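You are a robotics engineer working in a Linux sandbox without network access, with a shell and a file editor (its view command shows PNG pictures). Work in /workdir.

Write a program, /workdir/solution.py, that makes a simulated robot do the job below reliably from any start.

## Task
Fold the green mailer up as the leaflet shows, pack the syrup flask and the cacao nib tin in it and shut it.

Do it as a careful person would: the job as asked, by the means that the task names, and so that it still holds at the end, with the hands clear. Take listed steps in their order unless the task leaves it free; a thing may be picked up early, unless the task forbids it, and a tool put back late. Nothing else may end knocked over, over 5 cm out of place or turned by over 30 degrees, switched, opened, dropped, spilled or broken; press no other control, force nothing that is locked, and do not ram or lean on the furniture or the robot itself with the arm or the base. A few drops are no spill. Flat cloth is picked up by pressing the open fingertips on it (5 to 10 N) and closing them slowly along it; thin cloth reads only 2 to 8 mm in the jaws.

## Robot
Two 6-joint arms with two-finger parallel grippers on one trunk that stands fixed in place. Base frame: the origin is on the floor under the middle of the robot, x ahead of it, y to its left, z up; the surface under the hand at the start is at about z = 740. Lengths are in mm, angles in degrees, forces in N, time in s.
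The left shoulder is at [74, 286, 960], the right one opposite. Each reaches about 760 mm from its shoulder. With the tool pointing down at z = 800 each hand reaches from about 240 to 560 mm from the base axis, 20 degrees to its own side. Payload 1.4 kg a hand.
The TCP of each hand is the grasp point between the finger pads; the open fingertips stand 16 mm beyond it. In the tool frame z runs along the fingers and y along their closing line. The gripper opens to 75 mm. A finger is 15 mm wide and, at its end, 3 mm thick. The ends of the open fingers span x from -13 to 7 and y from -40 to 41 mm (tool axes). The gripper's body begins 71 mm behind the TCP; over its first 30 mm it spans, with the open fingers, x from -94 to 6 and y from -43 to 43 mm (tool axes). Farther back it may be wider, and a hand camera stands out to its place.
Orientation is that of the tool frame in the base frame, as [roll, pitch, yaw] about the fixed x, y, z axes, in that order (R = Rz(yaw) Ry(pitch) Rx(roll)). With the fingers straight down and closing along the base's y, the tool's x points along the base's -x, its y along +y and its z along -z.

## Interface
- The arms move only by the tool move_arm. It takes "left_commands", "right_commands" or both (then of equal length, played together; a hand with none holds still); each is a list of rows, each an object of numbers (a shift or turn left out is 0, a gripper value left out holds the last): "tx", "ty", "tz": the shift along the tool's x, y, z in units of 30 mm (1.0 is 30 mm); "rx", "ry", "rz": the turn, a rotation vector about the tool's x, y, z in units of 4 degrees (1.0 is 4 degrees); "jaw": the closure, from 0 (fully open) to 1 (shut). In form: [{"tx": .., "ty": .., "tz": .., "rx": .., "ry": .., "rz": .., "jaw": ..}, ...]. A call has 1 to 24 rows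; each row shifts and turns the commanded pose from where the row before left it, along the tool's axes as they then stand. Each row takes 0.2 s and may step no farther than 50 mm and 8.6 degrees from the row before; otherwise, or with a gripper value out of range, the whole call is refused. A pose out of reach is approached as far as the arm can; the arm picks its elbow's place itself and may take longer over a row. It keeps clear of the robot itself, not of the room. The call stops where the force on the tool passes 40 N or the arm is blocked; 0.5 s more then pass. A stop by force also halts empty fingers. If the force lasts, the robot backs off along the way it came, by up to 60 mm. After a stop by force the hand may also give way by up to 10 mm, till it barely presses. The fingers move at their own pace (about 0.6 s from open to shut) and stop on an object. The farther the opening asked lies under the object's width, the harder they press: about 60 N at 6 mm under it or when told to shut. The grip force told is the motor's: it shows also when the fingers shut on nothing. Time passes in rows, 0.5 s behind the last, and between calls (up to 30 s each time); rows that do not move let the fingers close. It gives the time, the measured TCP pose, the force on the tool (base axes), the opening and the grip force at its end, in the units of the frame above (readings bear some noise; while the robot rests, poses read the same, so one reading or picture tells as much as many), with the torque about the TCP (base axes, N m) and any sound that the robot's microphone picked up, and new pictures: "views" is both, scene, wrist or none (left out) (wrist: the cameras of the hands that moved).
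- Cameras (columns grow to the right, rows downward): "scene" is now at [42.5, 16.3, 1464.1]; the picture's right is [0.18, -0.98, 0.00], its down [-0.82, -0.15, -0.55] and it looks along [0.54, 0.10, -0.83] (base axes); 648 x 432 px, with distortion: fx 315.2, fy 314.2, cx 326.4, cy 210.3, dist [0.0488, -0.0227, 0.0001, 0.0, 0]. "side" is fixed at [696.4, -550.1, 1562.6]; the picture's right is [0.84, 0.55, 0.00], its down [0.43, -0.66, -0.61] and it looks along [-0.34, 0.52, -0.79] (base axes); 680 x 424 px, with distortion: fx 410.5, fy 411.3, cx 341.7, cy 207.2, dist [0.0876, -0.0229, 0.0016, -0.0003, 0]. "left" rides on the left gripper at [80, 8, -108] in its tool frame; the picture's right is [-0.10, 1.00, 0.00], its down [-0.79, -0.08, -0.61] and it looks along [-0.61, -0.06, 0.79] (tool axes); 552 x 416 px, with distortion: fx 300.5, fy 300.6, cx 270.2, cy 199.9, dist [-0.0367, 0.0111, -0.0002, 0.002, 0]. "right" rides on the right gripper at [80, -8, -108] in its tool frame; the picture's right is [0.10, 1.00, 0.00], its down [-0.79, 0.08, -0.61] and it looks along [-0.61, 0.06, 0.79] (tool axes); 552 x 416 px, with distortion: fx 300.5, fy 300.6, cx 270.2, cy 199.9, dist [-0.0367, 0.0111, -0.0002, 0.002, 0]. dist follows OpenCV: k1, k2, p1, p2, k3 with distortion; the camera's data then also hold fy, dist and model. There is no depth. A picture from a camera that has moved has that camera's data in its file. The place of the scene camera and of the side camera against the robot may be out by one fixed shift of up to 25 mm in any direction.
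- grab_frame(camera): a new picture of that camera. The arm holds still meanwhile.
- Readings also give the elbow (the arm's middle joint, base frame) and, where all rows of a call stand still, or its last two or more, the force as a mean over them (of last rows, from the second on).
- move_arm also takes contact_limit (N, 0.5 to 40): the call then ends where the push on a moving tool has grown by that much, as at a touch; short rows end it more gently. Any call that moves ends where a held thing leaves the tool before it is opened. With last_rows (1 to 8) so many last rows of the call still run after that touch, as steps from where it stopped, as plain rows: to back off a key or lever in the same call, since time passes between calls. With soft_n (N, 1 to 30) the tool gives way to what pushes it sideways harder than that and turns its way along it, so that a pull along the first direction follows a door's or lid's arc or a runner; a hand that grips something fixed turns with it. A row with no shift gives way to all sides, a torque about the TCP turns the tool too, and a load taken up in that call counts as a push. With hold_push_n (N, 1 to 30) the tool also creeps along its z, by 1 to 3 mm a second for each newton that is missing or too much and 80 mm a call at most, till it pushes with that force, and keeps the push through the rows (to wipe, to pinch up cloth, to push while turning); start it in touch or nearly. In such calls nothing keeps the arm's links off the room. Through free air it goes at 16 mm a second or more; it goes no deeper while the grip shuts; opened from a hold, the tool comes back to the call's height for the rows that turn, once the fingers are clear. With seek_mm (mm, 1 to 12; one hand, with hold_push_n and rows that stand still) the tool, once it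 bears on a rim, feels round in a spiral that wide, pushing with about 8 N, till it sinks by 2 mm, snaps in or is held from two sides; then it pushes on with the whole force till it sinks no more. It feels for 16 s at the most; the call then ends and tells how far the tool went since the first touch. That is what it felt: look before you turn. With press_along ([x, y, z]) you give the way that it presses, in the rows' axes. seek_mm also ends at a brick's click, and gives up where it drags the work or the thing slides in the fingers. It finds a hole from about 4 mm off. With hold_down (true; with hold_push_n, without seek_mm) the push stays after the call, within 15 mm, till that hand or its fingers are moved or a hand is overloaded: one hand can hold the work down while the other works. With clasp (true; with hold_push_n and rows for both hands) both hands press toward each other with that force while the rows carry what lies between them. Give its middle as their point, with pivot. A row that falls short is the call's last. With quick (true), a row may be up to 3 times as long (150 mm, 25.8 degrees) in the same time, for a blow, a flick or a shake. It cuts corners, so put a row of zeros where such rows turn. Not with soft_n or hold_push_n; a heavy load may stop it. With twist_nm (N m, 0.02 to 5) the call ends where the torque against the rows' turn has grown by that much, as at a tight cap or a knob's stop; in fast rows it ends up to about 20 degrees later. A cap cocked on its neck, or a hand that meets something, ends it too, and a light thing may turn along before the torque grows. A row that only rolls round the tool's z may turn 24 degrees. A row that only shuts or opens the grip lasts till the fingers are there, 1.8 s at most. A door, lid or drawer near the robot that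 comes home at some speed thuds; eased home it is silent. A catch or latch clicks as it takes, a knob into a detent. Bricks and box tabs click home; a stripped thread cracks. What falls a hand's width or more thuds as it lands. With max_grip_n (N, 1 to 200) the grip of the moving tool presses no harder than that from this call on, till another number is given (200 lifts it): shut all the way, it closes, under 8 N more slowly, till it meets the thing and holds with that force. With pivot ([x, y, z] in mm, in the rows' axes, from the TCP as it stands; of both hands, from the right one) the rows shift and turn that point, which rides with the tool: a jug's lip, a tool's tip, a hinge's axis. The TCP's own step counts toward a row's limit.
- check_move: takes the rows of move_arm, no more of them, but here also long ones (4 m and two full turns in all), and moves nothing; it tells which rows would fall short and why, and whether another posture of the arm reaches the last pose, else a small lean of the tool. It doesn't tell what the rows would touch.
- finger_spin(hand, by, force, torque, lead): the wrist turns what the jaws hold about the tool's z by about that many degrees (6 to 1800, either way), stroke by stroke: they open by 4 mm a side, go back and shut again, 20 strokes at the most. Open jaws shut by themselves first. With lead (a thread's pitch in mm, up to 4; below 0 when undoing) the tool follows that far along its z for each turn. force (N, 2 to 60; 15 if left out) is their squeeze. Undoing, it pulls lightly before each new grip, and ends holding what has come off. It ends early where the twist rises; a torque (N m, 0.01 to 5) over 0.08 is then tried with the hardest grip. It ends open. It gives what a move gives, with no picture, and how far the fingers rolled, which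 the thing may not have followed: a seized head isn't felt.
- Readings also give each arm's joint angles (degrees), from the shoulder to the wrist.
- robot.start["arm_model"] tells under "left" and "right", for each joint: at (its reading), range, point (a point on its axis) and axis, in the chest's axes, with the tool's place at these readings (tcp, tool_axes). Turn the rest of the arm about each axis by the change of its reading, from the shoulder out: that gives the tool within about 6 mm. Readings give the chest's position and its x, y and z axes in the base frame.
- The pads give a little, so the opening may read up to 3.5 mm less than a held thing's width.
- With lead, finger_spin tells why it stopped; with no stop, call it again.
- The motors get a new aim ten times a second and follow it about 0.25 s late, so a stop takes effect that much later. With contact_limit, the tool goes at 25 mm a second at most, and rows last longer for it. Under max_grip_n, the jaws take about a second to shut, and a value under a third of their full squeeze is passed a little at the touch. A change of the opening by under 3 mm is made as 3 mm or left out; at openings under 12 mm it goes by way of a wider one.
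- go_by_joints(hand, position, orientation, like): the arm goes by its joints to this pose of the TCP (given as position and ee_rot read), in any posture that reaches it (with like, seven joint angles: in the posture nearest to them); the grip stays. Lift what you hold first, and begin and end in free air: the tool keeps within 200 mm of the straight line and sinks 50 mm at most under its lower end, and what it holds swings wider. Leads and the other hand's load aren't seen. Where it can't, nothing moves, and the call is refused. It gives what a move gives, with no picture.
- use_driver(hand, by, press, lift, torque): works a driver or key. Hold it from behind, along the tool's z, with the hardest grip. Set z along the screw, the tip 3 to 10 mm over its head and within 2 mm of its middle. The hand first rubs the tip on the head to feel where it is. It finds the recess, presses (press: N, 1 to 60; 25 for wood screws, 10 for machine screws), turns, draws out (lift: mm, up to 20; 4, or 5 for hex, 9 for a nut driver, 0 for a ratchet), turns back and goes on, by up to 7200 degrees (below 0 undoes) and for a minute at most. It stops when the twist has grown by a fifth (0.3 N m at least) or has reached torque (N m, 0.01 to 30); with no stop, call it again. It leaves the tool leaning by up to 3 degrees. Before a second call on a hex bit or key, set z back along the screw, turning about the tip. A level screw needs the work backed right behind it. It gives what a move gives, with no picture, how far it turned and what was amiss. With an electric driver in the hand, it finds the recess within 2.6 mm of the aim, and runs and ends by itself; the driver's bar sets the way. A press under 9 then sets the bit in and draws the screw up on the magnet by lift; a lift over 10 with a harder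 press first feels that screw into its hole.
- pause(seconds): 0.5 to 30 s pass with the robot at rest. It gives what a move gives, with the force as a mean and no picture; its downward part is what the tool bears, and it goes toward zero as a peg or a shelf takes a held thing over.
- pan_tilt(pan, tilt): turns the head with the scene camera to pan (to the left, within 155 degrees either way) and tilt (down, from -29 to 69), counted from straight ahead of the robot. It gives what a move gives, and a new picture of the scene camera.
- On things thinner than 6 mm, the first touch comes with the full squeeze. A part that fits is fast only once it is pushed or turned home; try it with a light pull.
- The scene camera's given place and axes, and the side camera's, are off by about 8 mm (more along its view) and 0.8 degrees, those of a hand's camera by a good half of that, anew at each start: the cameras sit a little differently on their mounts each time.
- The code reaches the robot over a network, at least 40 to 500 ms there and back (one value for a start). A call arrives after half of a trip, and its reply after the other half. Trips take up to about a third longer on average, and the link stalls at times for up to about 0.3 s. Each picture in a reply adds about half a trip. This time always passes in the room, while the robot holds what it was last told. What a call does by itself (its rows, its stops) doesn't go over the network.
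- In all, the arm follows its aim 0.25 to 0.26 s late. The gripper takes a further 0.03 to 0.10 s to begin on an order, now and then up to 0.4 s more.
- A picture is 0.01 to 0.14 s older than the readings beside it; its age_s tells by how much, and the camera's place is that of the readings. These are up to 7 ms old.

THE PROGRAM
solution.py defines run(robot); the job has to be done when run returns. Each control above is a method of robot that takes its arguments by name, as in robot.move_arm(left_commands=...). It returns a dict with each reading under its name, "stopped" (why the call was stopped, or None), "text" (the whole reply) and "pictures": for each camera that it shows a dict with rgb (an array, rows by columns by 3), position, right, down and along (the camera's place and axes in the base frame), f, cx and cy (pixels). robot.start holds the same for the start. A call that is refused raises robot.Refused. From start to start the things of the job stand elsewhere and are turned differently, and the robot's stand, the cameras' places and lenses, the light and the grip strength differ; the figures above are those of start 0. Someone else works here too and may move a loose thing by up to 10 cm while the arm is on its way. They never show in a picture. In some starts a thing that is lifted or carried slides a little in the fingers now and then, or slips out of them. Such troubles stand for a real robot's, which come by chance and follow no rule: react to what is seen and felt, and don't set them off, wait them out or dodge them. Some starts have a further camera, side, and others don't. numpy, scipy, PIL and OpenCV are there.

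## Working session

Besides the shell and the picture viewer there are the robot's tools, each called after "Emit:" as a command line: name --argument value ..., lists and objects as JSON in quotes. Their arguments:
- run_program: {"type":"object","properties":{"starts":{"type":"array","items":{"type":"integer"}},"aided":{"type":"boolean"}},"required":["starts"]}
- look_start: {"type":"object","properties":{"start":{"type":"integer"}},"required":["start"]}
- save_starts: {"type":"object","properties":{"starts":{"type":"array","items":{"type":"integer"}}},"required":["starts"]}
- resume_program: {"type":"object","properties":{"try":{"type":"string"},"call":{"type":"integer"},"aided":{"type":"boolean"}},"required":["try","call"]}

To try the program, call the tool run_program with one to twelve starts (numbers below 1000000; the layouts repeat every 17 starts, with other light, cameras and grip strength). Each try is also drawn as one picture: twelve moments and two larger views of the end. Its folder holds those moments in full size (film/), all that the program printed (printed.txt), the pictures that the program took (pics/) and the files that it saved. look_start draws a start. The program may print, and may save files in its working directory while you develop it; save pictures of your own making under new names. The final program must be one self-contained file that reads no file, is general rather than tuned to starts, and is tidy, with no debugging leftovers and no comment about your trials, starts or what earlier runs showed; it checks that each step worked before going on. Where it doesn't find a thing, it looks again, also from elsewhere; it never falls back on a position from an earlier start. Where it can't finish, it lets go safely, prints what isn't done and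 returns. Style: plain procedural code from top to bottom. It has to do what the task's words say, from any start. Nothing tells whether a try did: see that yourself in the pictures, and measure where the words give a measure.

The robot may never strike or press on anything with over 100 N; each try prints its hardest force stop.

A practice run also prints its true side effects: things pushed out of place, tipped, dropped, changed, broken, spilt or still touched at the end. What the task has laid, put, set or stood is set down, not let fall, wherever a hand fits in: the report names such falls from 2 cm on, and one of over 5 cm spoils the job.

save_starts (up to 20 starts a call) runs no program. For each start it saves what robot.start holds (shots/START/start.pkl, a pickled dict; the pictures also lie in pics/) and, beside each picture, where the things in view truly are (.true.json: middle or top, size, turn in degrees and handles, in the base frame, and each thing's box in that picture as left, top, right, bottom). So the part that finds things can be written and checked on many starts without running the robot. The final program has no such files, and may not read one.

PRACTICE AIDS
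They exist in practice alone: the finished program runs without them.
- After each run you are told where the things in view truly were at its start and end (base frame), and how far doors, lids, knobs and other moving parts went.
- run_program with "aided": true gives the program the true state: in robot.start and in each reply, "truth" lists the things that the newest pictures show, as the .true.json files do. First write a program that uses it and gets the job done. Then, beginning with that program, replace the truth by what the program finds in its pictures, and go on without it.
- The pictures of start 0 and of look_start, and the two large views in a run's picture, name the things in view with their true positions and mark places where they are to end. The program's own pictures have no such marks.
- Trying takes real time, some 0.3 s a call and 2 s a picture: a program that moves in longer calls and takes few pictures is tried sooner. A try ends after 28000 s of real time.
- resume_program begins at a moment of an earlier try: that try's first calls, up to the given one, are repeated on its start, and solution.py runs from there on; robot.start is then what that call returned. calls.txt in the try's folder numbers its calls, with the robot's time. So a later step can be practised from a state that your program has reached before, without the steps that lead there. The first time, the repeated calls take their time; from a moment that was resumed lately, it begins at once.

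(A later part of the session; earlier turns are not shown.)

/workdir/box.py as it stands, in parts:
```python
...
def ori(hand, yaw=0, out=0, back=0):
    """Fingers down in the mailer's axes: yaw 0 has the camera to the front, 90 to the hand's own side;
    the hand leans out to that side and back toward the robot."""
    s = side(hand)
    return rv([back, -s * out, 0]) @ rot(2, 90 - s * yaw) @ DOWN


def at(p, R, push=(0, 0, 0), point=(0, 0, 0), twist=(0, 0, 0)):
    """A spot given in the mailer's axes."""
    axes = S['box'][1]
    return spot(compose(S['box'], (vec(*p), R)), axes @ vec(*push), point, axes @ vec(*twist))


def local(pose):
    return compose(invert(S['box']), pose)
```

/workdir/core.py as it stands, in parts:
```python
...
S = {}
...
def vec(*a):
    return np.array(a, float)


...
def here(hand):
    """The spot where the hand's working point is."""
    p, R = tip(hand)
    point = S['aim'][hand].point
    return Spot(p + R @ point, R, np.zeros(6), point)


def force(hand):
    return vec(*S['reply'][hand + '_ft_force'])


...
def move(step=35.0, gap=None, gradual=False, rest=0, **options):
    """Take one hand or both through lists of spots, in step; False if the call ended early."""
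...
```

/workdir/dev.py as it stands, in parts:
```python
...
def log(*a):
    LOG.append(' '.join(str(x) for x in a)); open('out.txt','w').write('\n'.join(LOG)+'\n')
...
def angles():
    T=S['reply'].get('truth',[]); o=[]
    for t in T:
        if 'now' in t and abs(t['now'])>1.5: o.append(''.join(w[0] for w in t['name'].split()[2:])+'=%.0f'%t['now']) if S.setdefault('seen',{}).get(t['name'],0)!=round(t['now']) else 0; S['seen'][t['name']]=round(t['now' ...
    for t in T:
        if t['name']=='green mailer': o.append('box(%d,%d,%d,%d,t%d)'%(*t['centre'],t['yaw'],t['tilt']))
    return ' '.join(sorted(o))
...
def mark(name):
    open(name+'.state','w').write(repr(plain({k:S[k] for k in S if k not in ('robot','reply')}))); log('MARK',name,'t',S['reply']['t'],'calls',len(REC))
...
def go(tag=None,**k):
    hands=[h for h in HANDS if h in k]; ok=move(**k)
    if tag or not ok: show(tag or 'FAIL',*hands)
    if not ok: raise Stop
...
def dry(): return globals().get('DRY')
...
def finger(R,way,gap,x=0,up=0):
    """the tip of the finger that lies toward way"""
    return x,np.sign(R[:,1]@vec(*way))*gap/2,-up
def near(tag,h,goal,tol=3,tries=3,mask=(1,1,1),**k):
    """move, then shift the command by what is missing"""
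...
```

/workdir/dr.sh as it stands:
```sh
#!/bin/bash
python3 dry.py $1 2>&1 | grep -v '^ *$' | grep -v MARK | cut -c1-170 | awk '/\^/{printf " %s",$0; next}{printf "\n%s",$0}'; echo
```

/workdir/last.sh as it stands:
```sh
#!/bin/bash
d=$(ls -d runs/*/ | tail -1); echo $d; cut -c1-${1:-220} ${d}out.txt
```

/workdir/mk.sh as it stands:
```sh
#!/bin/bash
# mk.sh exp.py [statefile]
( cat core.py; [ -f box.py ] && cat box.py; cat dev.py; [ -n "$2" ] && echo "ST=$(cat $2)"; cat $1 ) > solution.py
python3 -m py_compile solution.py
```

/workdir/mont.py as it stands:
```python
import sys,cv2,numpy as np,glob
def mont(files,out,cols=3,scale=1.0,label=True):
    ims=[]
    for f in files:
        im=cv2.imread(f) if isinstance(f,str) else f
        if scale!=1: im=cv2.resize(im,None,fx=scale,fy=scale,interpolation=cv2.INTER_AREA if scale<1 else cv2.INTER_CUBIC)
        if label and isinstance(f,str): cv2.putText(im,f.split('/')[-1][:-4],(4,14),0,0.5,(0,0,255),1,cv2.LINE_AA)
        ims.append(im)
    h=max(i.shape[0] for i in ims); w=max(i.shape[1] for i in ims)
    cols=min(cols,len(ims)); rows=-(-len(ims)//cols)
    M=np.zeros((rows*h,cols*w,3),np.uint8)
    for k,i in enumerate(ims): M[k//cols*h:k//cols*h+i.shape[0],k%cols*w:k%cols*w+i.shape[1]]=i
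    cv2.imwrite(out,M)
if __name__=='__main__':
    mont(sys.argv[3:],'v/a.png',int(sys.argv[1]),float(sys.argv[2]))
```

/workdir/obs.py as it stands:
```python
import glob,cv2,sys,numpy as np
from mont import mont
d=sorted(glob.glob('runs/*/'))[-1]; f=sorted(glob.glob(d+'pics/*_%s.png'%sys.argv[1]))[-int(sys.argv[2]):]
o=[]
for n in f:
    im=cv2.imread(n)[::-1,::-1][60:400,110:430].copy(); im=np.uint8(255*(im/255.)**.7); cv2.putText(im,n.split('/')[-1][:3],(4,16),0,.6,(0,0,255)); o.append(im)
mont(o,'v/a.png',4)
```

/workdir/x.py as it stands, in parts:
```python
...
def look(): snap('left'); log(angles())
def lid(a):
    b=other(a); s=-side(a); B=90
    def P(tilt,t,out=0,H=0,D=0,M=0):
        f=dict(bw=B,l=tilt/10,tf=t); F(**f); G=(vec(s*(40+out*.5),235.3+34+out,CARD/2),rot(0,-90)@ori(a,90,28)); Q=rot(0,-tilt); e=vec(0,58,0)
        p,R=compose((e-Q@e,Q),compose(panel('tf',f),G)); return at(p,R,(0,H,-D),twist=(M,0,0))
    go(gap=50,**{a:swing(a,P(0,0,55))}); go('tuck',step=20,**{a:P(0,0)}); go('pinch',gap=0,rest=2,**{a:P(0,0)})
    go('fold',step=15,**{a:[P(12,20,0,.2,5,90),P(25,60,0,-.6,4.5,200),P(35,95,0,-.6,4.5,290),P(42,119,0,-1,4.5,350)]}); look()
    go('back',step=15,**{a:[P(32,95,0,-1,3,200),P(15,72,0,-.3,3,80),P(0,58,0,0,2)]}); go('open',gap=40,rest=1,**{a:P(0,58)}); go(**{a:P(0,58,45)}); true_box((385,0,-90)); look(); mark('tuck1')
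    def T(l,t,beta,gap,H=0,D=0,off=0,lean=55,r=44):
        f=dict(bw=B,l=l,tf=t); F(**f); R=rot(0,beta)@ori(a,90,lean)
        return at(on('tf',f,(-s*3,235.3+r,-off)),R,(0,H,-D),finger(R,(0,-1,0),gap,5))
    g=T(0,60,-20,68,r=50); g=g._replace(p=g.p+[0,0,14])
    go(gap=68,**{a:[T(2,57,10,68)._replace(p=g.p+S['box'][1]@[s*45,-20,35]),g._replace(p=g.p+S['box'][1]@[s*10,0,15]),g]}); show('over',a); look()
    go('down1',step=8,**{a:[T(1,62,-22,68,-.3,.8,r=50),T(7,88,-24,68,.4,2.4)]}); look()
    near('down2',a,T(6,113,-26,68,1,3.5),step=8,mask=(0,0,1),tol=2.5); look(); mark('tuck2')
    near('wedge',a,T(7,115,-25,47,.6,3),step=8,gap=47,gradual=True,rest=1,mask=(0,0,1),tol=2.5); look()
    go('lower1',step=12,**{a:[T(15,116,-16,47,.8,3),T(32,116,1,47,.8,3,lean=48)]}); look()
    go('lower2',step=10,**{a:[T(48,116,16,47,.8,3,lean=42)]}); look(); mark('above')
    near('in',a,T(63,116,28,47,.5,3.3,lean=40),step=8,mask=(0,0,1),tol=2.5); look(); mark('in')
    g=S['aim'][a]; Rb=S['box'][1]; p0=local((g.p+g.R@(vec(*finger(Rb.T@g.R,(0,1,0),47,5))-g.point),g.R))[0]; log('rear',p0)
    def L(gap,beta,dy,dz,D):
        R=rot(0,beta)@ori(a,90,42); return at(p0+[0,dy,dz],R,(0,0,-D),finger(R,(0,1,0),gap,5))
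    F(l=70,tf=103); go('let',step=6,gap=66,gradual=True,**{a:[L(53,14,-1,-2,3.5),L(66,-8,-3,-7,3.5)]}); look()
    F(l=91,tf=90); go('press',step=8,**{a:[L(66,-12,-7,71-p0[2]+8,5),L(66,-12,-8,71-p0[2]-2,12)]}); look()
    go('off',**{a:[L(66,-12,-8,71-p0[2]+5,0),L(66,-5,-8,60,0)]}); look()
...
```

Emit:
resume_program --try "runs/040_start1" --call 260 --aided true

```text
start 1: the program ran to its end; ended at 547 s after 46 calls; force stops 0; side effects: kit box lid is still touched; kit box flap is still touched; picture: runs/044_start1/film.png
truly, at the start (base frame, mm): green mailer middle [377.0, 31.0, 741.0], turned -87.0 degrees; syrup flask middle [363.0, 335.0, 751.0], turned 62.0 degrees; green mailer inside top [381.0, 31.0, 743.0], turned -87.0 degrees; cacao nib tin middle [369.0, -333.0, 750.0], turned 85.0 degrees; green mailer left outer wall middle [370.0, 159.0, 741.0], turned to -0.0 degrees (shut 90.0, open 0.0); green mailer left wall top middle [368.0, 197.0, 741.0], turned to 0.0 degrees (shut 90.0, open 0.0); green mailer right front ear middle [294.0, -89.0, 741.0], turned to -0.0 degrees (shut 90.0, open 0.0); green mailer left inner wall middle [366.0, 234.0, 741.0], turned to 0.0 degrees (shut 90.0, open 0.0); green mailer right outer wall middle [384.0, -97.0, 741.0], turned to -0.0 degrees (shut 90.0, open 0.0); green mailer right wall top middle [386.0, -134.0, 741.0], turned to 0.0 degrees (shut 90.0, open 0.0); green mailer left front ear middle [281.0, 141.0, 741.0], turned to -0.0 degrees (shut 90.0, open 0.0); green mailer right inner wall middle [388.0, -172.0, 741.0], turned to 0.0 degrees (shut 90.0, open 0.0); green mailer left back ear middle [460.0, 151.0, 741.0], turned to 0.0 degrees (shut 90.0, open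 0.0); green mailer front wall middle [287.0, 26.0, 741.0], turned to 0.0 degrees (shut 90.0, open 0.0); green mailer right back ear middle [473.0, -79.0, 741.0], turned to 0.0 degrees (shut 90.0, open 0.0); green mailer back wall middle [468.0, 36.0, 741.0], turned to -0.0 degrees (shut 90.0, open 0.0)
truly, at the end (base frame, mm): green mailer middle [399.0, 3.0, 741.0], turned -89.0 degrees; syrup flask middle [427.0, 5.0, 754.0], turned -89.0 degrees; cacao nib tin middle [427.0, -2.0, 775.0], turned 90.0 degrees; green mailer tuck flap middle [373.0, 2.0, 850.0], turned to 136.9 degrees (shut 90.0, open 0.0); green mailer lid middle [412.0, 3.0, 846.0], turned to 49.1 degrees (shut 90.0, open 0.0); green mailer front wall middle [342.0, 2.0, 776.0], turned to 90.6 degrees (shut 90.0, open 0.0); green mailer right lid wing middle [396.0, -78.0, 826.0], turned to 93.2 degrees (shut 90.0, open 0.0); green mailer left lid wing middle [395.0, 83.0, 826.0], turned to 93.4 degrees (shut 90.0, open 0.0); green mailer back wall middle [454.0, 3.0, 776.0], turned to 91.1 degrees (shut 90.0, open 0.0); green mailer right wall top middle [399.0, -87.0, 810.0], turned to 92.0 degrees (shut 90.0, open 0.0); green mailer left wall top middle [398.0, 93.0, 810.0], turned to 91.4 degrees (shut 90.0, open 0.0); green mailer right inner wall middle [399.0, -84.0, 776.0], turned to 87.4 degrees (shut 90.0, open 0.0); green mailer left inner wall middle [398.0, 89.0, 776.0], turned to 88.0 degrees (shut 90.0, open 0.0); green mailer right front ear middle [368.0, -88.0, 774.0], turned to 89.5 degrees (shut 90.0, open 0.0); green mailer right outer wall middle [399.0, -91.0, 776.0], turned to 89.6 degrees (shut 90.0, open 0.0); green mailer left outer wall middle [398.0, 96.0, 776.0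], turned to 89.6 degrees (shut 90.0, open 0.0)
truly, parts that move: green mailer left outer wall turns from 90 (shut) to 0 (open) degrees: -0 at the start, -0 to 89.6 on the way, 89.6 at the end; green mailer left wall top turns from 90 (shut) to 0 (open) degrees: 0 at the start, 0 to 91.6 on the way, 91.4 at the end; green mailer right front ear turns from 90 (shut) to 0 (open) degrees: -0 at the start, -0 to 89.5 on the way, 89.5 at the end; green mailer left inner wall turns from 90 (shut) to 0 (open) degrees: 0 at the start, 0 to 88 on the way, 88 at the end; green mailer right outer wall turns from 90 (shut) to 0 (open) degrees: -0 at the start, -0 to 89.6 on the way, 89.6 at the end; green mailer right wall top turns from 90 (shut) to 0 (open) degrees: 0 at the start, 0 to 92.1 on the way, 92 at the end; green mailer left front ear turns from 90 (shut) to 0 (open) degrees: -0 at the start, -0 to 89.5 on the way, 89.5 at the end; green mailer right inner wall turns from 90 (shut) to 0 (open) degrees: 0 at the start, 0 to 87.4 on the way, 87.4 at the end
```

```bash
cd /workdir; ./last.sh 200 | tail -34 | grep -v '^box'; python3 obs.py left 12
```

```text
turn t 490.4 | l [-101.2   28.6  130.6] lag [ 1.2 -3.2 -2.1] F [0.  1.5 0.4] o 2 | r [ 99.8  30.  131.1] lag [ 0.2 -4.6 -2.6] F [ 1.2 -0.7  2.4] o 2 | box(389,2,742,-91,t0) rlw=60
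open t 491.8 | l [-101.    28.1  130.2] lag [ 1.  -2.8 -1.7] F [ 0.3  1.  -0.3] o 30 | r [ 98.6  29.  130.3] lag [ 1.4 -3.6 -1.8] F [ 0.4  0.1 -0.2] o 30 | box(389,2,741,-91,t0) llw=59 rlw=58
MARK wings1 t 493.0 calls 10
in t 497.9 | l [-112.2   20.7  133.3] lag [ 0.2 -0.8 -0.8] F [-1.4  2.1  0.5] o 54 | r [110.9  24.  132.3] lag [ 1.1 -4.1  0.2] F [ 0.5  2.2 -1. ] o 54 | box(389,2,741,-91,t0) llw=61
push t 500.0 | l [-66.5  11.5 138.7] lag [-7.5  4.4 -6.2] F [-1.9  1.9 -0.3] o 54 | r [ 65.7  14.3 138.1] lag [ 8.3  1.6 -5.6] F [ 0.6  0.8 -0.1] o 54 | box(389,2,741,-91,t0) l=-2 llw=112 rlw=113
squeeze t 503.8 | l [-44.7  50.2 136.6] lag [ 3.7  2.7 -4.1] F [-3.4 -0.5  1.7] o 7 | r [ 43.4  50.  137.6] lag [-2.4  2.9 -5.1] F [ 2.7 -1.9  1.2] o 8 | box(388,0,741,-90,t0) bw=90 llw=172 rlw=172
open t 506.0 | l [-78.7  15.9 132.1] lag [-1.3 -0.   0.4] F [0.4 0.8 0.2] o 54 | r [ 78.   16.6 129.8] lag [ 2.  -0.7  2.7] F [-0.4  0.   0.3] o 54 | box(390,0,741,-89,t0) llw=102 rlw=105
MARK wings2 t 507.4 calls 17
tuck t 514.1 | r [ 42.5  56.  216.5] lag [-2.5  0.5 -2.3] F [-1.1  1.4  0.8] o 50 | box(390,0,741,-89,t0)
pinch t 515.9 | r [ 42.8  55.3 215.7] lag [-2.8  1.2 -1.5] F [-0.1  0.4  2.7] o 2 | box(390,-1,741,-89,t0) llw=93 tf=2
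fold t 519.6 | r [ 37.3 139.  150.8] lag [ 2.7 -1.3 -5.5] F [ 1.  -4.3  8.4] o 2 | box(411,1,777,-88,t39) l=3 tf=118
back t 522.8 | r [ 40.   30.3 200. ] lag [ 0.  -2.6 -1.8] F [-0.3  2.2  2.8] o 2 | box(396,1,741,-89,t0) tf=61
open t 524.0 | r [ 42.3  30.1 197.6] lag [-2.3 -2.4  0.7] F [-1.1  0.4 -0.4] o 40 | box(396,1,741,-89,t0)
MARK tuck1 t 525.2 calls 29
over t 529.7 | r [ -0.7  15.8 223.7] lag [-2.3 -1.9 -3.2] F [0.2 1.4 0.4] o 68 | box(396,1,741,-89,t0)
down1 t 532.4 | r [ -0.7   5.9 174.6] lag [-2.3 -6.7  2.4] F [-0.1  1.5  3.1] o 68 | box(396,1,741,-89,t0) bw=91 l=9 tf=93
down2 t 536.1 r [ -0.5   9.9 160.3] bias [ 0.   0.  -5.8] F [1.1 0.5 5. ] o68 | box(396,1,741,-89,t0) l=10 tf=118
MARK tuck2 t 536.1 calls 37
wedge t 538.0 r [ -1.    6.5 155. ] bias [0. 0. 0.] F [0.2 0.3 1.6] o47 | box(396,1,741,-89,t0) l=7 tf=122
lower1 t 540.2 | r [ -2.9 -10.4 132.1] lag [ -0.1 -15.8  -5.1] F [0.2 2.2 3.4] o 47 | box(396,1,741,-89,t0) l=16 tf=129
lower2 t 542.0 | r [ -5.1 -20.6 112.3] lag [  2.1 -17.9 -10.3] F [-0.5  1.3  3.1] o 47 | box(396,1,741,-89,t0) l=29 tf=132
MARK above t 542.0 calls 43
FAIL t 546.4 | r [ -8.9 -22.2  79.9] lag [0. 0. 0.] F [ 1.9 -0.6  2. ] o 47 | box(399,3,741,-89,t0) l=49 lwt=91 tf=137 stopped in row 1 (right hand): the held thing left the tool; the commanded pose i
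stopped
```

View /workdir/v/a.png

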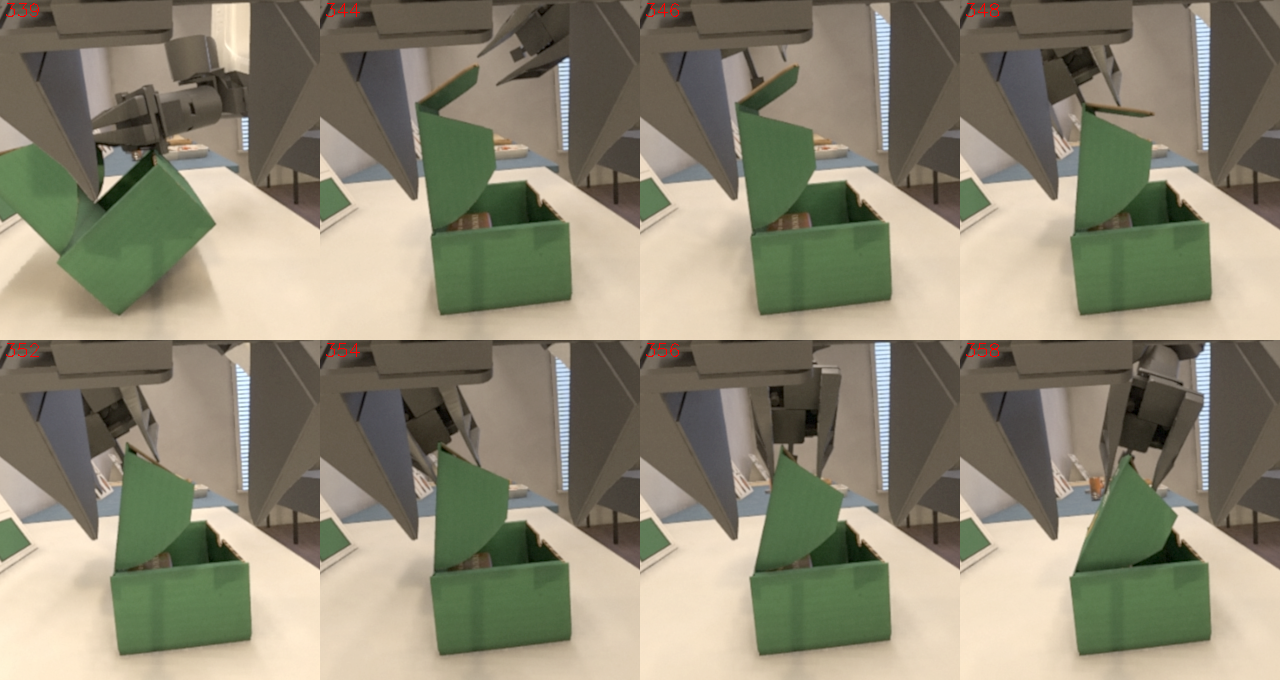

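```bash
cd /workdir; cat >> dev.py <<'E'
def track(tag,h,path,bias=None,gain=.8,cap=30,mask=(1,1,1),each=None,**k):
    """leg by leg, shifting the command by the lag of the last leg"""
    B=S['box'][1]; bias=np.zeros(3) if bias is None else bias
    for g in path:
        for _ in range(3):
            if move(**{h:g._replace(p=g.p+bias)},**k) or 'left the tool' not in S['reply']['text']: break
            log('   left the tool')
        log(tag,'t',S['reply']['t'],h[0],local(here(h))[0],'lag',B.T@(g.p-here(h).p),'bias',B.T@bias,'F',B.T@force(h),'o%.0f'%S['reply'][h+'_opening'],'|',angles())
        if not dry(): bias=np.clip(bias+gain*B@(B.T@(g.p-here(h).p)*mask),-cap,cap)
        if each: each()
    return bias
E
python3 - <<'E'
s=open('e20.py').read()
a=s.index("    near('down2'"); b=s.index("    g=S['aim'][a]; Rb")
s=s[:a]+'''    near('down2',a,T(7,111,-26,68,.8,3.8,r=42),step=8,mask=(0,0,1),tol=2.5); look(); mark('tuck2')
    near('wedge',a,T(8,113,-26,47,0,3,r=42),step=8,gap=47,gradual=True,rest=1,mask=(0,0,1),tol=2.5); look()
    track('lower',a,[T(l,114,l-35,47,-1.2,3,lean=55-l/4,r=42) for l in (20,32,44,54,63)],step=10,each=look); mark('in')
'''+s[b:]
s=s.replace("p0=local((g.p+g.R@(vec(*finger(Rb.T@g.R,(0,1,0),47,5))-g.point),g.R))[0]; log('rear',p0)","q=here(a); p0=local((q.p+q.R@(vec(*finger(Rb.T@g.R,(0,1,0),47,5))-g.point),g.R))[0]; log('rear',p0)")
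s=s.replace("return at(p0+[0,dy,dz],R,(0,0,-D)","return at(p0+[0,dy,dz],R,(0,-.8,-D)").replace("go('let',step=6,gap=66,gradual=True,**{a:[L(53,14,-1,-2,3.5),L(66,-8,-3,-7,3.5)]})","track('let',a,[L(53,14,-1,-3,4.5)],step=6,gap=53,gradual=True); track('let',a,[L(66,-8,-3,-8,4.5)],step=6,gap=66,gradual=True)")
open('e20.py','w').write(s)
E
cat steps.py e20.py > x.py; ./mk.sh x.py runs/040_start1/packed.state; ./dr.sh | tail -22 | cut -c1-150
```

```text
25 t56 r 3 | boxr 6.3 f+1.1 tf 2
    down2 t 56.0 r [ -3.9   5.8 163. ] bias [0. 0. 0.] F [ 0.  -0.8  3.8] o68 | 
26 t57 r 3 | boxr 4.3 f-1.1 l 2
    wedge t 57.4 r [ -3.9   5.3 160.5] bias [0. 0. 0.] F [0. 0. 3.] o47 | 
27 t59 r 3
    lower t 58.8 r [ -4.5 -10.1 147.7] lag [ 1.5 -2.1 -2.2] bias [0. 0. 0.] F [0.  1.2 3. ] o47 | 
28 t60 r 3
    lower t 60.2 r [ -4.9 -23.6 132.1] lag [ 1.9 -2.7 -2.6] bias [0. 0. 0.] F [0.  1.2 3. ] o47 | 
29 t62 r 3 | boxr 2.7 f+1.1 l 2
    lower t 61.6 r [ -5.4 -33.6 114.1] lag [ 2.4 -3.1 -3.1] bias [0. 0. 0.] F [0.  1.2 3. ] o47 | 
30 t63 r 2 | boxr 0.1 f+1.1 tf 0
    lower t 62.8 r [ -5.7 -39.1  97.6] lag [ 2.7 -3.3 -3.4] bias [0. 0. 0.] F [0.  1.2 3. ] o47 | 
31 t64 r 2 | boxr 5.7 f+1.1 tf 0
    lower t 64.0 r [ -5.9 -41.6  81.9] lag [ 2.9 -3.2 -3.5] bias [0. 0. 0.] F [0.  1.2 3. ] o47 | 
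    rear [ -5.7  -0.4 104.4]
32 t67 r 9 | boxr 7.5 f+1.1 tf 8
    let t 66.6 r [ -9.3   3.  106.5] lag [ 3.6 -4.3 -5.1] bias [0. 0. 0.] F [0.  0.8 4.5] o53 | 
33 t68 r 3
    let t 68.0 r [ -8.7   0.4 100.2] lag [ 3.  -3.8 -3.8] bias [0. 0. 0.] F [0.  0.8 4.5] o66 | 
34 t70 r 7 | boxr 10.8 f-1.1 l 6     ^ press
35 t72 r 6 | boxr 13.2 f-1.1 l 0     ^ off
36 t76 lr 15
```

Emit:
resume_program --try "runs/040_start1" --call 260 --aided true

```text
start 1: the program ran to its end; ended at 558 s after 57 calls; force stops 0; side effects: none; picture: runs/045_start1/film.png
truly, at the start (base frame, mm): green mailer middle [377.0, 31.0, 741.0], turned -87.0 degrees; syrup flask middle [363.0, 335.0, 751.0], turned 62.0 degrees; green mailer inside top [381.0, 31.0, 743.0], turned -87.0 degrees; cacao nib tin middle [369.0, -333.0, 750.0], turned 85.0 degrees; green mailer left outer wall middle [370.0, 159.0, 741.0], turned to -0.0 degrees (shut 90.0, open 0.0); green mailer left wall top middle [368.0, 197.0, 741.0], turned to 0.0 degrees (shut 90.0, open 0.0); green mailer right front ear middle [294.0, -89.0, 741.0], turned to -0.0 degrees (shut 90.0, open 0.0); green mailer left inner wall middle [366.0, 234.0, 741.0], turned to 0.0 degrees (shut 90.0, open 0.0); green mailer right outer wall middle [384.0, -97.0, 741.0], turned to -0.0 degrees (shut 90.0, open 0.0); green mailer right wall top middle [386.0, -134.0, 741.0], turned to 0.0 degrees (shut 90.0, open 0.0); green mailer left front ear middle [281.0, 141.0, 741.0], turned to -0.0 degrees (shut 90.0, open 0.0); green mailer right inner wall middle [388.0, -172.0, 741.0], turned to 0.0 degrees (shut 90.0, open 0.0); green mailer left back ear middle [460.0, 151.0, 741.0], turned to 0.0 degrees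 (shut 90.0, open 0.0); green mailer front wall middle [287.0, 26.0, 741.0], turned to 0.0 degrees (shut 90.0, open 0.0); green mailer right back ear middle [473.0, -79.0, 741.0], turned to 0.0 degrees (shut 90.0, open 0.0); green mailer back wall middle [468.0, 36.0, 741.0], turned to -0.0 degrees (shut 90.0, open 0.0)
truly, at the end (base frame, mm): green mailer middle [388.0, -1.0, 741.0], turned -89.0 degrees; green mailer right wall top middle [389.0, -91.0, 810.0], turned to 92.0 degrees (shut 90.0, open 0.0); green mailer left wall top middle [387.0, 89.0, 810.0], turned to 91.4 degrees (shut 90.0, open 0.0); green mailer right front ear middle [357.0, -92.0, 775.0], turned to 89.5 degrees (shut 90.0, open 0.0); green mailer right outer wall middle [389.0, -95.0, 776.0], turned to 89.6 degrees (shut 90.0, open 0.0); green mailer left outer wall middle [387.0, 92.0, 776.0], turned to 89.6 degrees (shut 90.0, open 0.0); green mailer right inner wall middle [389.0, -88.0, 776.0], turned to 87.4 degrees (shut 90.0, open 0.0); green mailer right lid wing middle [391.0, -82.0, 783.0], turned to 93.1 degrees (shut 90.0, open 0.0); green mailer left inner wall middle [387.0, 85.0, 776.0], turned to 88.0 degrees (shut 90.0, open 0.0); green mailer left lid wing middle [389.0, 79.0, 783.0], turned to 93.3 degrees (shut 90.0, open 0.0); green mailer lid middle [389.0, -1.0, 808.0], turned to 91.3 degrees (shut 90.0, open 0.0); green mailer front wall middle [331.0, -2.0, 776.0], turned to 89.3 degrees (shut 90.0, open 0.0); green mailer back wall middle [444.0, -1.0, 776.0], turned to 91.1 degrees (shut 90.0, open 0.0)
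truly, parts that move: green mailer left outer wall turns from 90 (shut) to 0 (open) degrees: -0 at the start, -0 to 89.6 on the way, 89.6 at the end; green mailer left wall top turns from 90 (shut) to 0 (open) degrees: 0 at the start, 0 to 91.6 on the way, 91.4 at the end; green mailer right front ear turns from 90 (shut) to 0 (open) degrees: -0 at the start, -0 to 89.5 on the way, 89.5 at the end; green mailer left inner wall turns from 90 (shut) to 0 (open) degrees: 0 at the start, 0 to 88 on the way, 88 at the end; green mailer right outer wall turns from 90 (shut) to 0 (open) degrees: -0 at the start, -0 to 89.6 on the way, 89.6 at the end; green mailer right wall top turns from 90 (shut) to 0 (open) degrees: 0 at the start, 0 to 92.1 on the way, 92 at the end; green mailer left front ear turns from 90 (shut) to 0 (open) degrees: -0 at the start, -0 to 89.5 on the way, 89.5 at the end; green mailer right inner wall turns from 90 (shut) to 0 (open) degrees: 0 at the start, 0 to 87.4 on the way, 87.4 at the end
```

```bash
cd /workdir; ./last.sh 200 | tail -36 | grep -v '^box' | tail -18; python3 obs.py left 8
```

```text
open t 523.7 | r [ 40.6  30.4 199. ] lag [-0.6 -2.8 -0.8] F [ 0.   1.  -0.2] o 40 | box(391,0,741,-90,t0)
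MARK tuck1 t 524.9 calls 29
over t 529.4 | r [ -0.6  16.8 224.1] lag [-2.4 -2.9 -3.7] F [ 1.3 -2.7 -0.3] o 68 | box(391,0,741,-90,t0)
down1 t 532.1 | r [ -2.3   5.7 175.2] lag [-0.7 -6.5  1.7] F [ 1.4 -0.5  2. ] o 68 | box(391,0,741,-90,t0) bw=91 l=9 tf=92
down2 t 533.9 r [ -1.    7.9 162.8] bias [0. 0. 0.] F [ 0.8 -1.2  5.1] o68 | box(391,0,741,-90,t0) l=10 tf=112
MARK tuck2 t 533.9 calls 35
wedge t 535.7 r [ -2.1   4.6 159.7] bias [0. 0. 0.] F [0.1 0.5 2.6] o47 | box(391,0,741,-90,t0) fw=91 tf=115
lower t 537.5 r [ -3.8 -11.9 149.7] lag [ 0.8 -0.3 -4.3] bias [0. 0. 0.] F [-0.7  3.9  3.5] o47 | box(391,0,741,-90,t0) l=19 lwt=91 tf=114
lower t 539.4 r [ -3.6 -28.1 132. ] lag [ 0.6  1.8 -2.5] bias [ 0.6 -0.2 -3.4] F [0.6 0.5 5.1] o48 | box(391,0,741,-90,t0) l=32
lower t 541.2 r [ -4.3 -38.9 111.2] lag [ 1.3  2.2 -0.2] bias [ 1.1  1.2 -5.4] F [1.4 0.4 6.8] o48 | box(391,0,741,-90,t0) l=46
lower t 542.8 r [ -3.4 -46.8  87.8] lag [0.4 4.4 6.4] bias [ 2.1  3.  -5.6] F [ 0.5 -1.8  4.8] o48 | box(391,0,741,-90,t0) l=64 tf=110
lower t 544.4 r [ -4.4 -49.4  72.8] lag [1.4 4.6 5.7] bias [ 2.5  6.5 -0.5] F [-2.6  1.5  1.7] o48 | box(391,0,741,-90,t0) l=73 tf=109
MARK in t 544.4 calls 47
rear [-5.1 -7.1 93.1]
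let t 547.0 r [  1.3 -13.1  80.8] lag [-6.4  5.   9.3] bias [0. 0. 0.] F [-0.1  0.3  1.7] o52 | box(390,-1,741,-89,t0) fw=90 l=84 tf=95
let t 548.4 r [  3.9 -13.5  76. ] lag [-9.   3.4  9.1] bias [0. 0. 0.] F [0.6 0.3 1.3] o66 | box(388,-1,741,-89,t0) fw=89 l=87 tf=92
press t 550.7 | r [ -1.  -12.   72.7] lag [-4.1 -3.  -3.7] F [ 4.2  0.1 15.7] o 66 | box(388,-1,741,-89,t0) l=91 tf=88
off t 553.1 | r [ -3.5 -21.  146. ] lag [-1.6  5.9  7.1] F [-0.1  0.3 -1.4] o 66 | box(388,-1,741,-89,t0)
```

View /workdir/v/a.png

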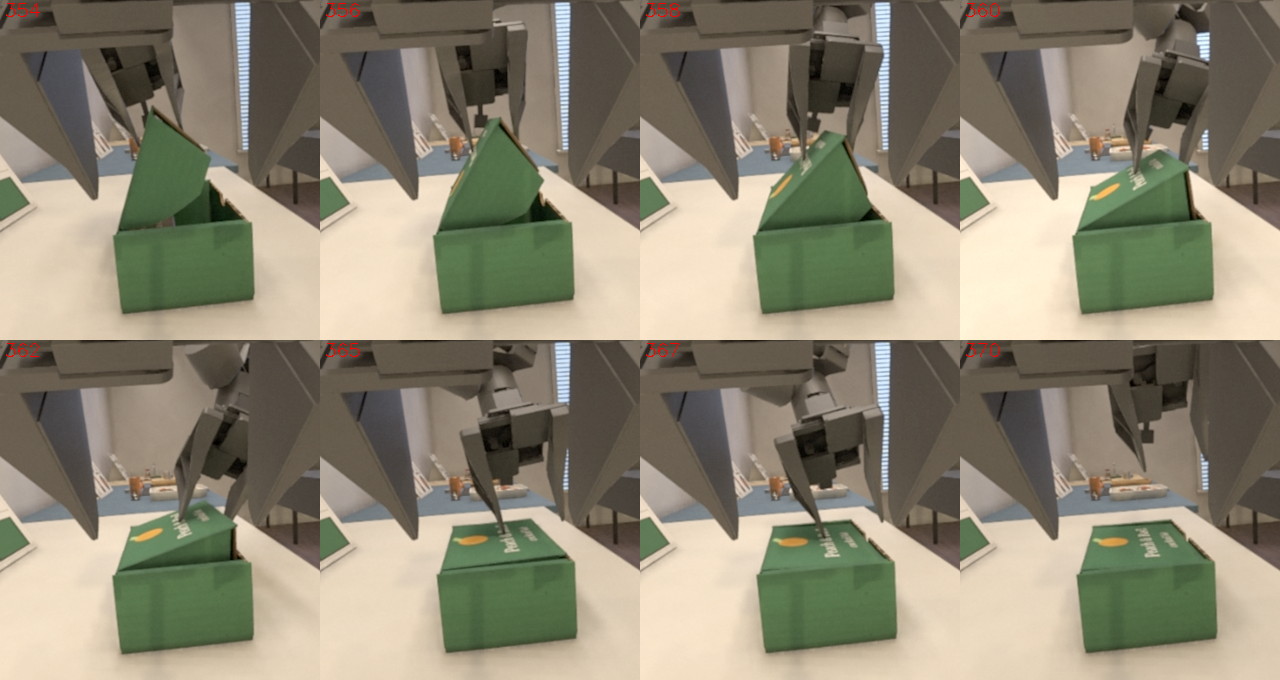

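```bash
cd /workdir
cat e7.py e8.py e9.py
```

```text
def pad(h,lean,roll=0,yaw=0):
    s=side(h); return rot(2,s*yaw)@rot(1,-s*lean)@rot(0,roll)@ori(h)
def tilted(edge,y,yaw,angle):
    R=rot(2,yaw)@rot(0,-angle); return vec(*edge)-R@vec(0,y,0),R
def main(robot):
    restore(robot,ST); snap('scene'); a='right'; b=other(a); s=-side(a); w='r' if s>0 else 'l'; n=(w+'ow',w+'wt',w+'iw')
    gap=40
    def P(R,x,z,N=0,T=0,up=0): return at((s*x,-5,z),R,(-s*N,0,T),(5,-np.sign(R[2,1])*gap/2,-up))
    Rb=ori(b,90,25); H=lambda z,F=0: at((0,0,z),Rb,(0,0,-F))
    R1=pad(a,12,5,10); R2=pad(a,30,5,10); R3=pad(a,55,5,10)
    go(gap={a:gap,b:66},**{a:P(R1,245,60),b:H(60)})
    go('down',step=20,**{a:[P(R1,243,14),P(R1,243,0,0,-2.5)],b:[H(8),H(5,14)]}); z0=local(here(a))[0][2]; mark('held')
    go('lift',step=4,**{a:[P(R1,236,z0,2,-2.5),P(R1,236,z0,3.5,-2.5),P(R1,236,z0,3,0),P(R1,235,z0+14,3,1)]}); log('    ',A(*n))
    go('off',step=12,**{a:[P(R1,235,z0+14),P(R1,250,z0+16),P(R2,246,z0+10),P(R2,244,z0+1,0,-2.5)]}); log('    ',A(*n))
    go('scoop',step=5,**{a:[P(R2,236,z0+1,3.5,-2.5),P(R3,235,z0+2,3.5,-2),P(R3,215,z0+2,2.5,-1)]}); log('    ',A(*n))
    mark('under')
    G=(vec(s*206,10,CARD/2),rot(2,-s*30)@ori(a,0,90))
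    def held(box,psi): return compose(compose(box,panel(n[2],dict.fromkeys(n,psi/3))),G)
    S['folds']=dict.fromkeys(n,9); g=held(S['box'],27)
    low=(0,-np.sign(g[1][2,1])*gap/2,0)
    go('raise',step=10,**{a:spot(g,point=low)}); log('    ',A(*n))
    go('pinch',step=7,gap=0,rest=2,**{a:spot(g)}); log('    ',A(*n))
    G=compose(invert(compose(S['box'],panel(n[2],S['folds']))),tip(a)); log('G',G[0])
    B0=S['box']; yaw0=S['place'][2]; e0=B0[0]+B0[1]@[0,297.3,0]; e1=vec(545,-s*40,TABLE); yaw1=-90-s*20
    B1=tilted(e1,297.3,yaw1,48); RB=rot(0,90)@ori(b,90,10)
    K=lambda d:spot(compose(B1,(vec(-s*35,-56.5+d,CARD/2),RB)))
    go('leave',gap=75,**{b:[H(8),H(150),K(-100)]}); mark('pinched')
    path=[spot(held(tilted(e0+(e1-e0)*f,297.3,yaw0+(yaw1-yaw0)*f,rho),psi)) for rho,f,psi in ((8,0,22),(16,0,18),(24,.2,15),(32,.5,15),(40,.8,15),(48,1,15))]
    S['box']=B1; S['folds']=dict.fromkeys(n,5)
    go('roll',step=25,**{a:path}); snap('scene','side',b); log('    want',B1[0],angles()); mark('rolled')
    go('reach',step=20,**{b:K(12)}); go('shut',gap=0,rest=4,**{b:K(12)})
    g=S['aim'][a]; go('open',gap=40,rest=2,**{a:g})
    S['folds']={}
    go('away',**{a:[g._replace(p=g.p-70*g.R[:,2]),park(a)._replace(p=vec(280,-s*380,940))]}); snap('scene','side',b); mark('handed')
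    GB=(vec(-s*35,-56.5+12,CARD/2),RB)
    def hang(x,h,beta,F=0,M=0,yaw=-90,y=0):
        S['box']=tilted((x,y,TABLE+h),56.5,yaw,beta); S['folds']=dict(bw=beta-np.degrees(np.arcsin(h/241)))
        p,R=compose(S['box'],GB); c=vec(x,y,TABLE+h)+S['box'][1]@[-s*35,0,0]
        return spot((c,R),(0,0,-F),R.T@(c-p),M*S['box'][1][:,0])
    go('lower',step=25,**{b:[hang(370,150,55,1,-200,-90-s*12,s*8),hang(345,90,65,2,-400,-90-s*4),hang(332,30,80,3,-400)]}); log('    ',A('bw','l','tf','fw'))
    go('press',step=15,**{b:[hang(330,0,90,9,-400)]}); log('    ',A('bw','l','tf','fw'))
    go('over',step=15,**{b:[hang(330,0,108,9,-400)]}); log('    ',A('bw','l','tf','fw')); snap('side')
    go('back',step=15,**{b:[hang(330,0,88,5),hang(330,0,88,0)]}); log('    ',A('bw','l','tf','fw'))
    go('open',gap=50,rest=3,**{b:S['aim'][b]}); snap('scene','side',b); log('    ',angles()); mark('tipped')
def pad(h,lean,roll=0,yaw=0):
    s=side(h); return rot(2,s*yaw)@rot(1,-s*lean)@rot(0,roll)@ori(h)
def tilted(edge,y,yaw,angle):
    R=rot(2,yaw)@rot(0,-angle); return vec(*edge)-R@vec(0,y,0),R
def main(robot):
    restore(robot,ST); snap('scene'); a='right'; b=other(a); s=-side(a); w='r' if s>0 else 'l'; n=(w+'ow',w+'wt',w+'iw')
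    G=compose(invert(compose(S['box'],panel(n[2],S['folds']))),tip(a))
    def held(box,f): return compose(compose(box,panel(n[2],dict(zip(n,(9-4*f,9-9*f,9-9*f))))),G)
    B0=S['box']; yaw0=S['place'][2]; e0=B0[0]+B0[1]@[0,297.3,0]; e1=vec(545,0,TABLE); yaw1=-90-s*10
    B1=tilted(e1,297.3,yaw1,48); RB=rot(0,90)@ori(b,90,10)
    K=lambda d:spot(compose(B1,(vec(-s*35,-56.5+d,CARD/2),RB)))
    go(**{b:K(-100)})
    path=[spot(held(tilted(e0+(e1-e0)*f,297.3,yaw0+(yaw1-yaw0)*f,rho),psi)) for rho,f,psi in ((8,0,.3),(16,0,.6),(24,.2,.9),(32,.5,1),(40,.8,1),(48,1,1))]
    S['box']=B1; S['folds']={n[0]:5}
    go('roll',step=25,**{a:path}); snap('scene','side',b); log('    want',B1[0],angles()); mark('rolled')
    go('reach',step=20,**{b:K(12)}); go('shut',gap=0,rest=4,**{b:K(12)})
    if S['reply'][b+'_opening']<1 and not dry(): return
    g=S['aim'][a]; go('open',gap=40,rest=2,**{a:g})
    S['folds']={}
    go('away',**{a:[g._replace(p=g.p-70*g.R[:,2]),park(a)._replace(p=vec(280,-s*380,940))]}); snap('scene','side',b); mark('handed')
    GB=(vec(-s*35,-56.5+12,CARD/2),RB)
    def hang(x,h,beta,F=0,M=0,yaw=-90,y=0):
        S['box']=tilted((x,y,TABLE+h),56.5,yaw,beta); S['folds']=dict(bw=beta-np.degrees(np.arcsin(h/241)))
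        p,R=compose(S['box'],GB); c=vec(x,y,TABLE+h)+S['box'][1]@[-s*35,0,0]
        return spot((c,R),(0,0,-F),R.T@(c-p),M*S['box'][1][:,0])
    go('lower',step=25,**{b:[hang(370,150,55,1,-200,-90-s*6,s*8),hang(345,90,65,2,-400,-90-s*2),hang(332,30,80,3,-400)]}); log('    ',A('bw','l','tf','fw'))
    go('press',step=15,**{b:[hang(330,0,90,9,-400)]}); log('    ',A('bw','l','tf','fw'))
    go('over',step=15,**{b:[hang(330,0,108,9,-400)]}); log('    ',A('bw','l','tf','fw')); snap('side')
    go('back',step=15,**{b:[hang(330,0,88,5),hang(330,0,88,0)]}); log('    ',A('bw','l','tf','fw'))
    go('open',gap=50,rest=3,**{b:S['aim'][b]}); snap('scene','side',b); log('    ',angles()); mark('tipped')
def tilted(edge,y,yaw,angle):
    R=rot(2,yaw)@rot(0,-angle); return vec(*edge)-R@vec(0,y,0),R
def main(robot):
    restore(robot,ST); snap('scene'); a='right'; b=other(a); s=-side(a)
    RB=rot(0,90)@ori(b,90,10); GB=(vec(-s*35,-56.5+1,CARD/2),RB); Y=-90+s*48
    def hang(x,h,beta,F=0,M=0,yaw=Y,y=0,G=GB):
        S['box']=tilted((x,y,TABLE+h),56.5,yaw,beta); S['folds']=dict(bw=beta-np.degrees(np.arcsin(h/241)))
        p,R=compose(S['box'],G); c=vec(x,y,TABLE+h)+S['box'][1]@[-s*35,0,0]
        return spot((c,R),(0,0,-F),R.T@(c-p),M*S['box'][1][:,0])
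    go('lower',step=25,**{b:[hang(370,150,55,1,-100,-90-s*6,s*8),hang(375,100,62,1,-150,-90+s*20,0),hang(380,55,70,2,-200)]})
    go('press',step=15,**{b:[hang(380,20,80,3,-300),hang(380,0,90,9,-380)]})
    go('over',step=15,**{b:[hang(380,0,136,12,-570)]})
    go('back',step=15,**{b:[hang(380,0,90,7,-240),hang(380,0,56,1)]})
    G2=(vec(-s*35,-56.5-32,CARD/2),rot(0,90)@ori(b,90,25)); g=hang(380,0,56)
    go('open',gap=10,rest=1,**{b:g}); g=spot(compose(S['box'],G2)); go('out',step=15,**{b:g}); go('shut',gap=0,rest=3,**{b:g})
    def front(c,yaw,tilt,phi,F=0,M=0):
        S['box']=tilted(c,-56.5,yaw,tilt); S['folds']=dict(bw=55,fw=phi-tilt)
        p,R=compose(compose(S['box'],panel('fw',S['folds'])),G2); c=c+S['box'][1]@[-s*35,0,1.4]
        return spot((c,R),(0,0,-F),R.T@(c-p),M*S['box'][1][:,0])
    C=lambda t:compose(tilted((380,0,TABLE),56.5,Y,t),(vec(0,-56.5,0),np.eye(3)))[0]
    c0=vec(370,0,TABLE)
    go('down',step=20,**{b:[front(C(35),Y,35,62,1,-110),front((C(12)+c0)/2+[0,0,12],Y,12,72,2,-250),front(c0,Y,0,85,6,-360)]})
    go('over',step=15,**{b:[front(c0,Y,0,136,9,-570)]}); snap('side')
    c1=vec(375-56.5,0,TABLE)
    go('turn',step=20,**{b:[front(c0,Y,0,90,4,-240),front(c0,Y,0,80,2,-170),front(c1,-90,0,80,2,-170)]})
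    g=S['aim'][b]._replace(push=np.zeros(6)); go('open',gap=75,rest=2,**{b:g})
    go('away',**{b:[g._replace(p=g.p+[0,0,70]),park(b)]}); snap('scene','side'); log(angles()); mark('walls')
```

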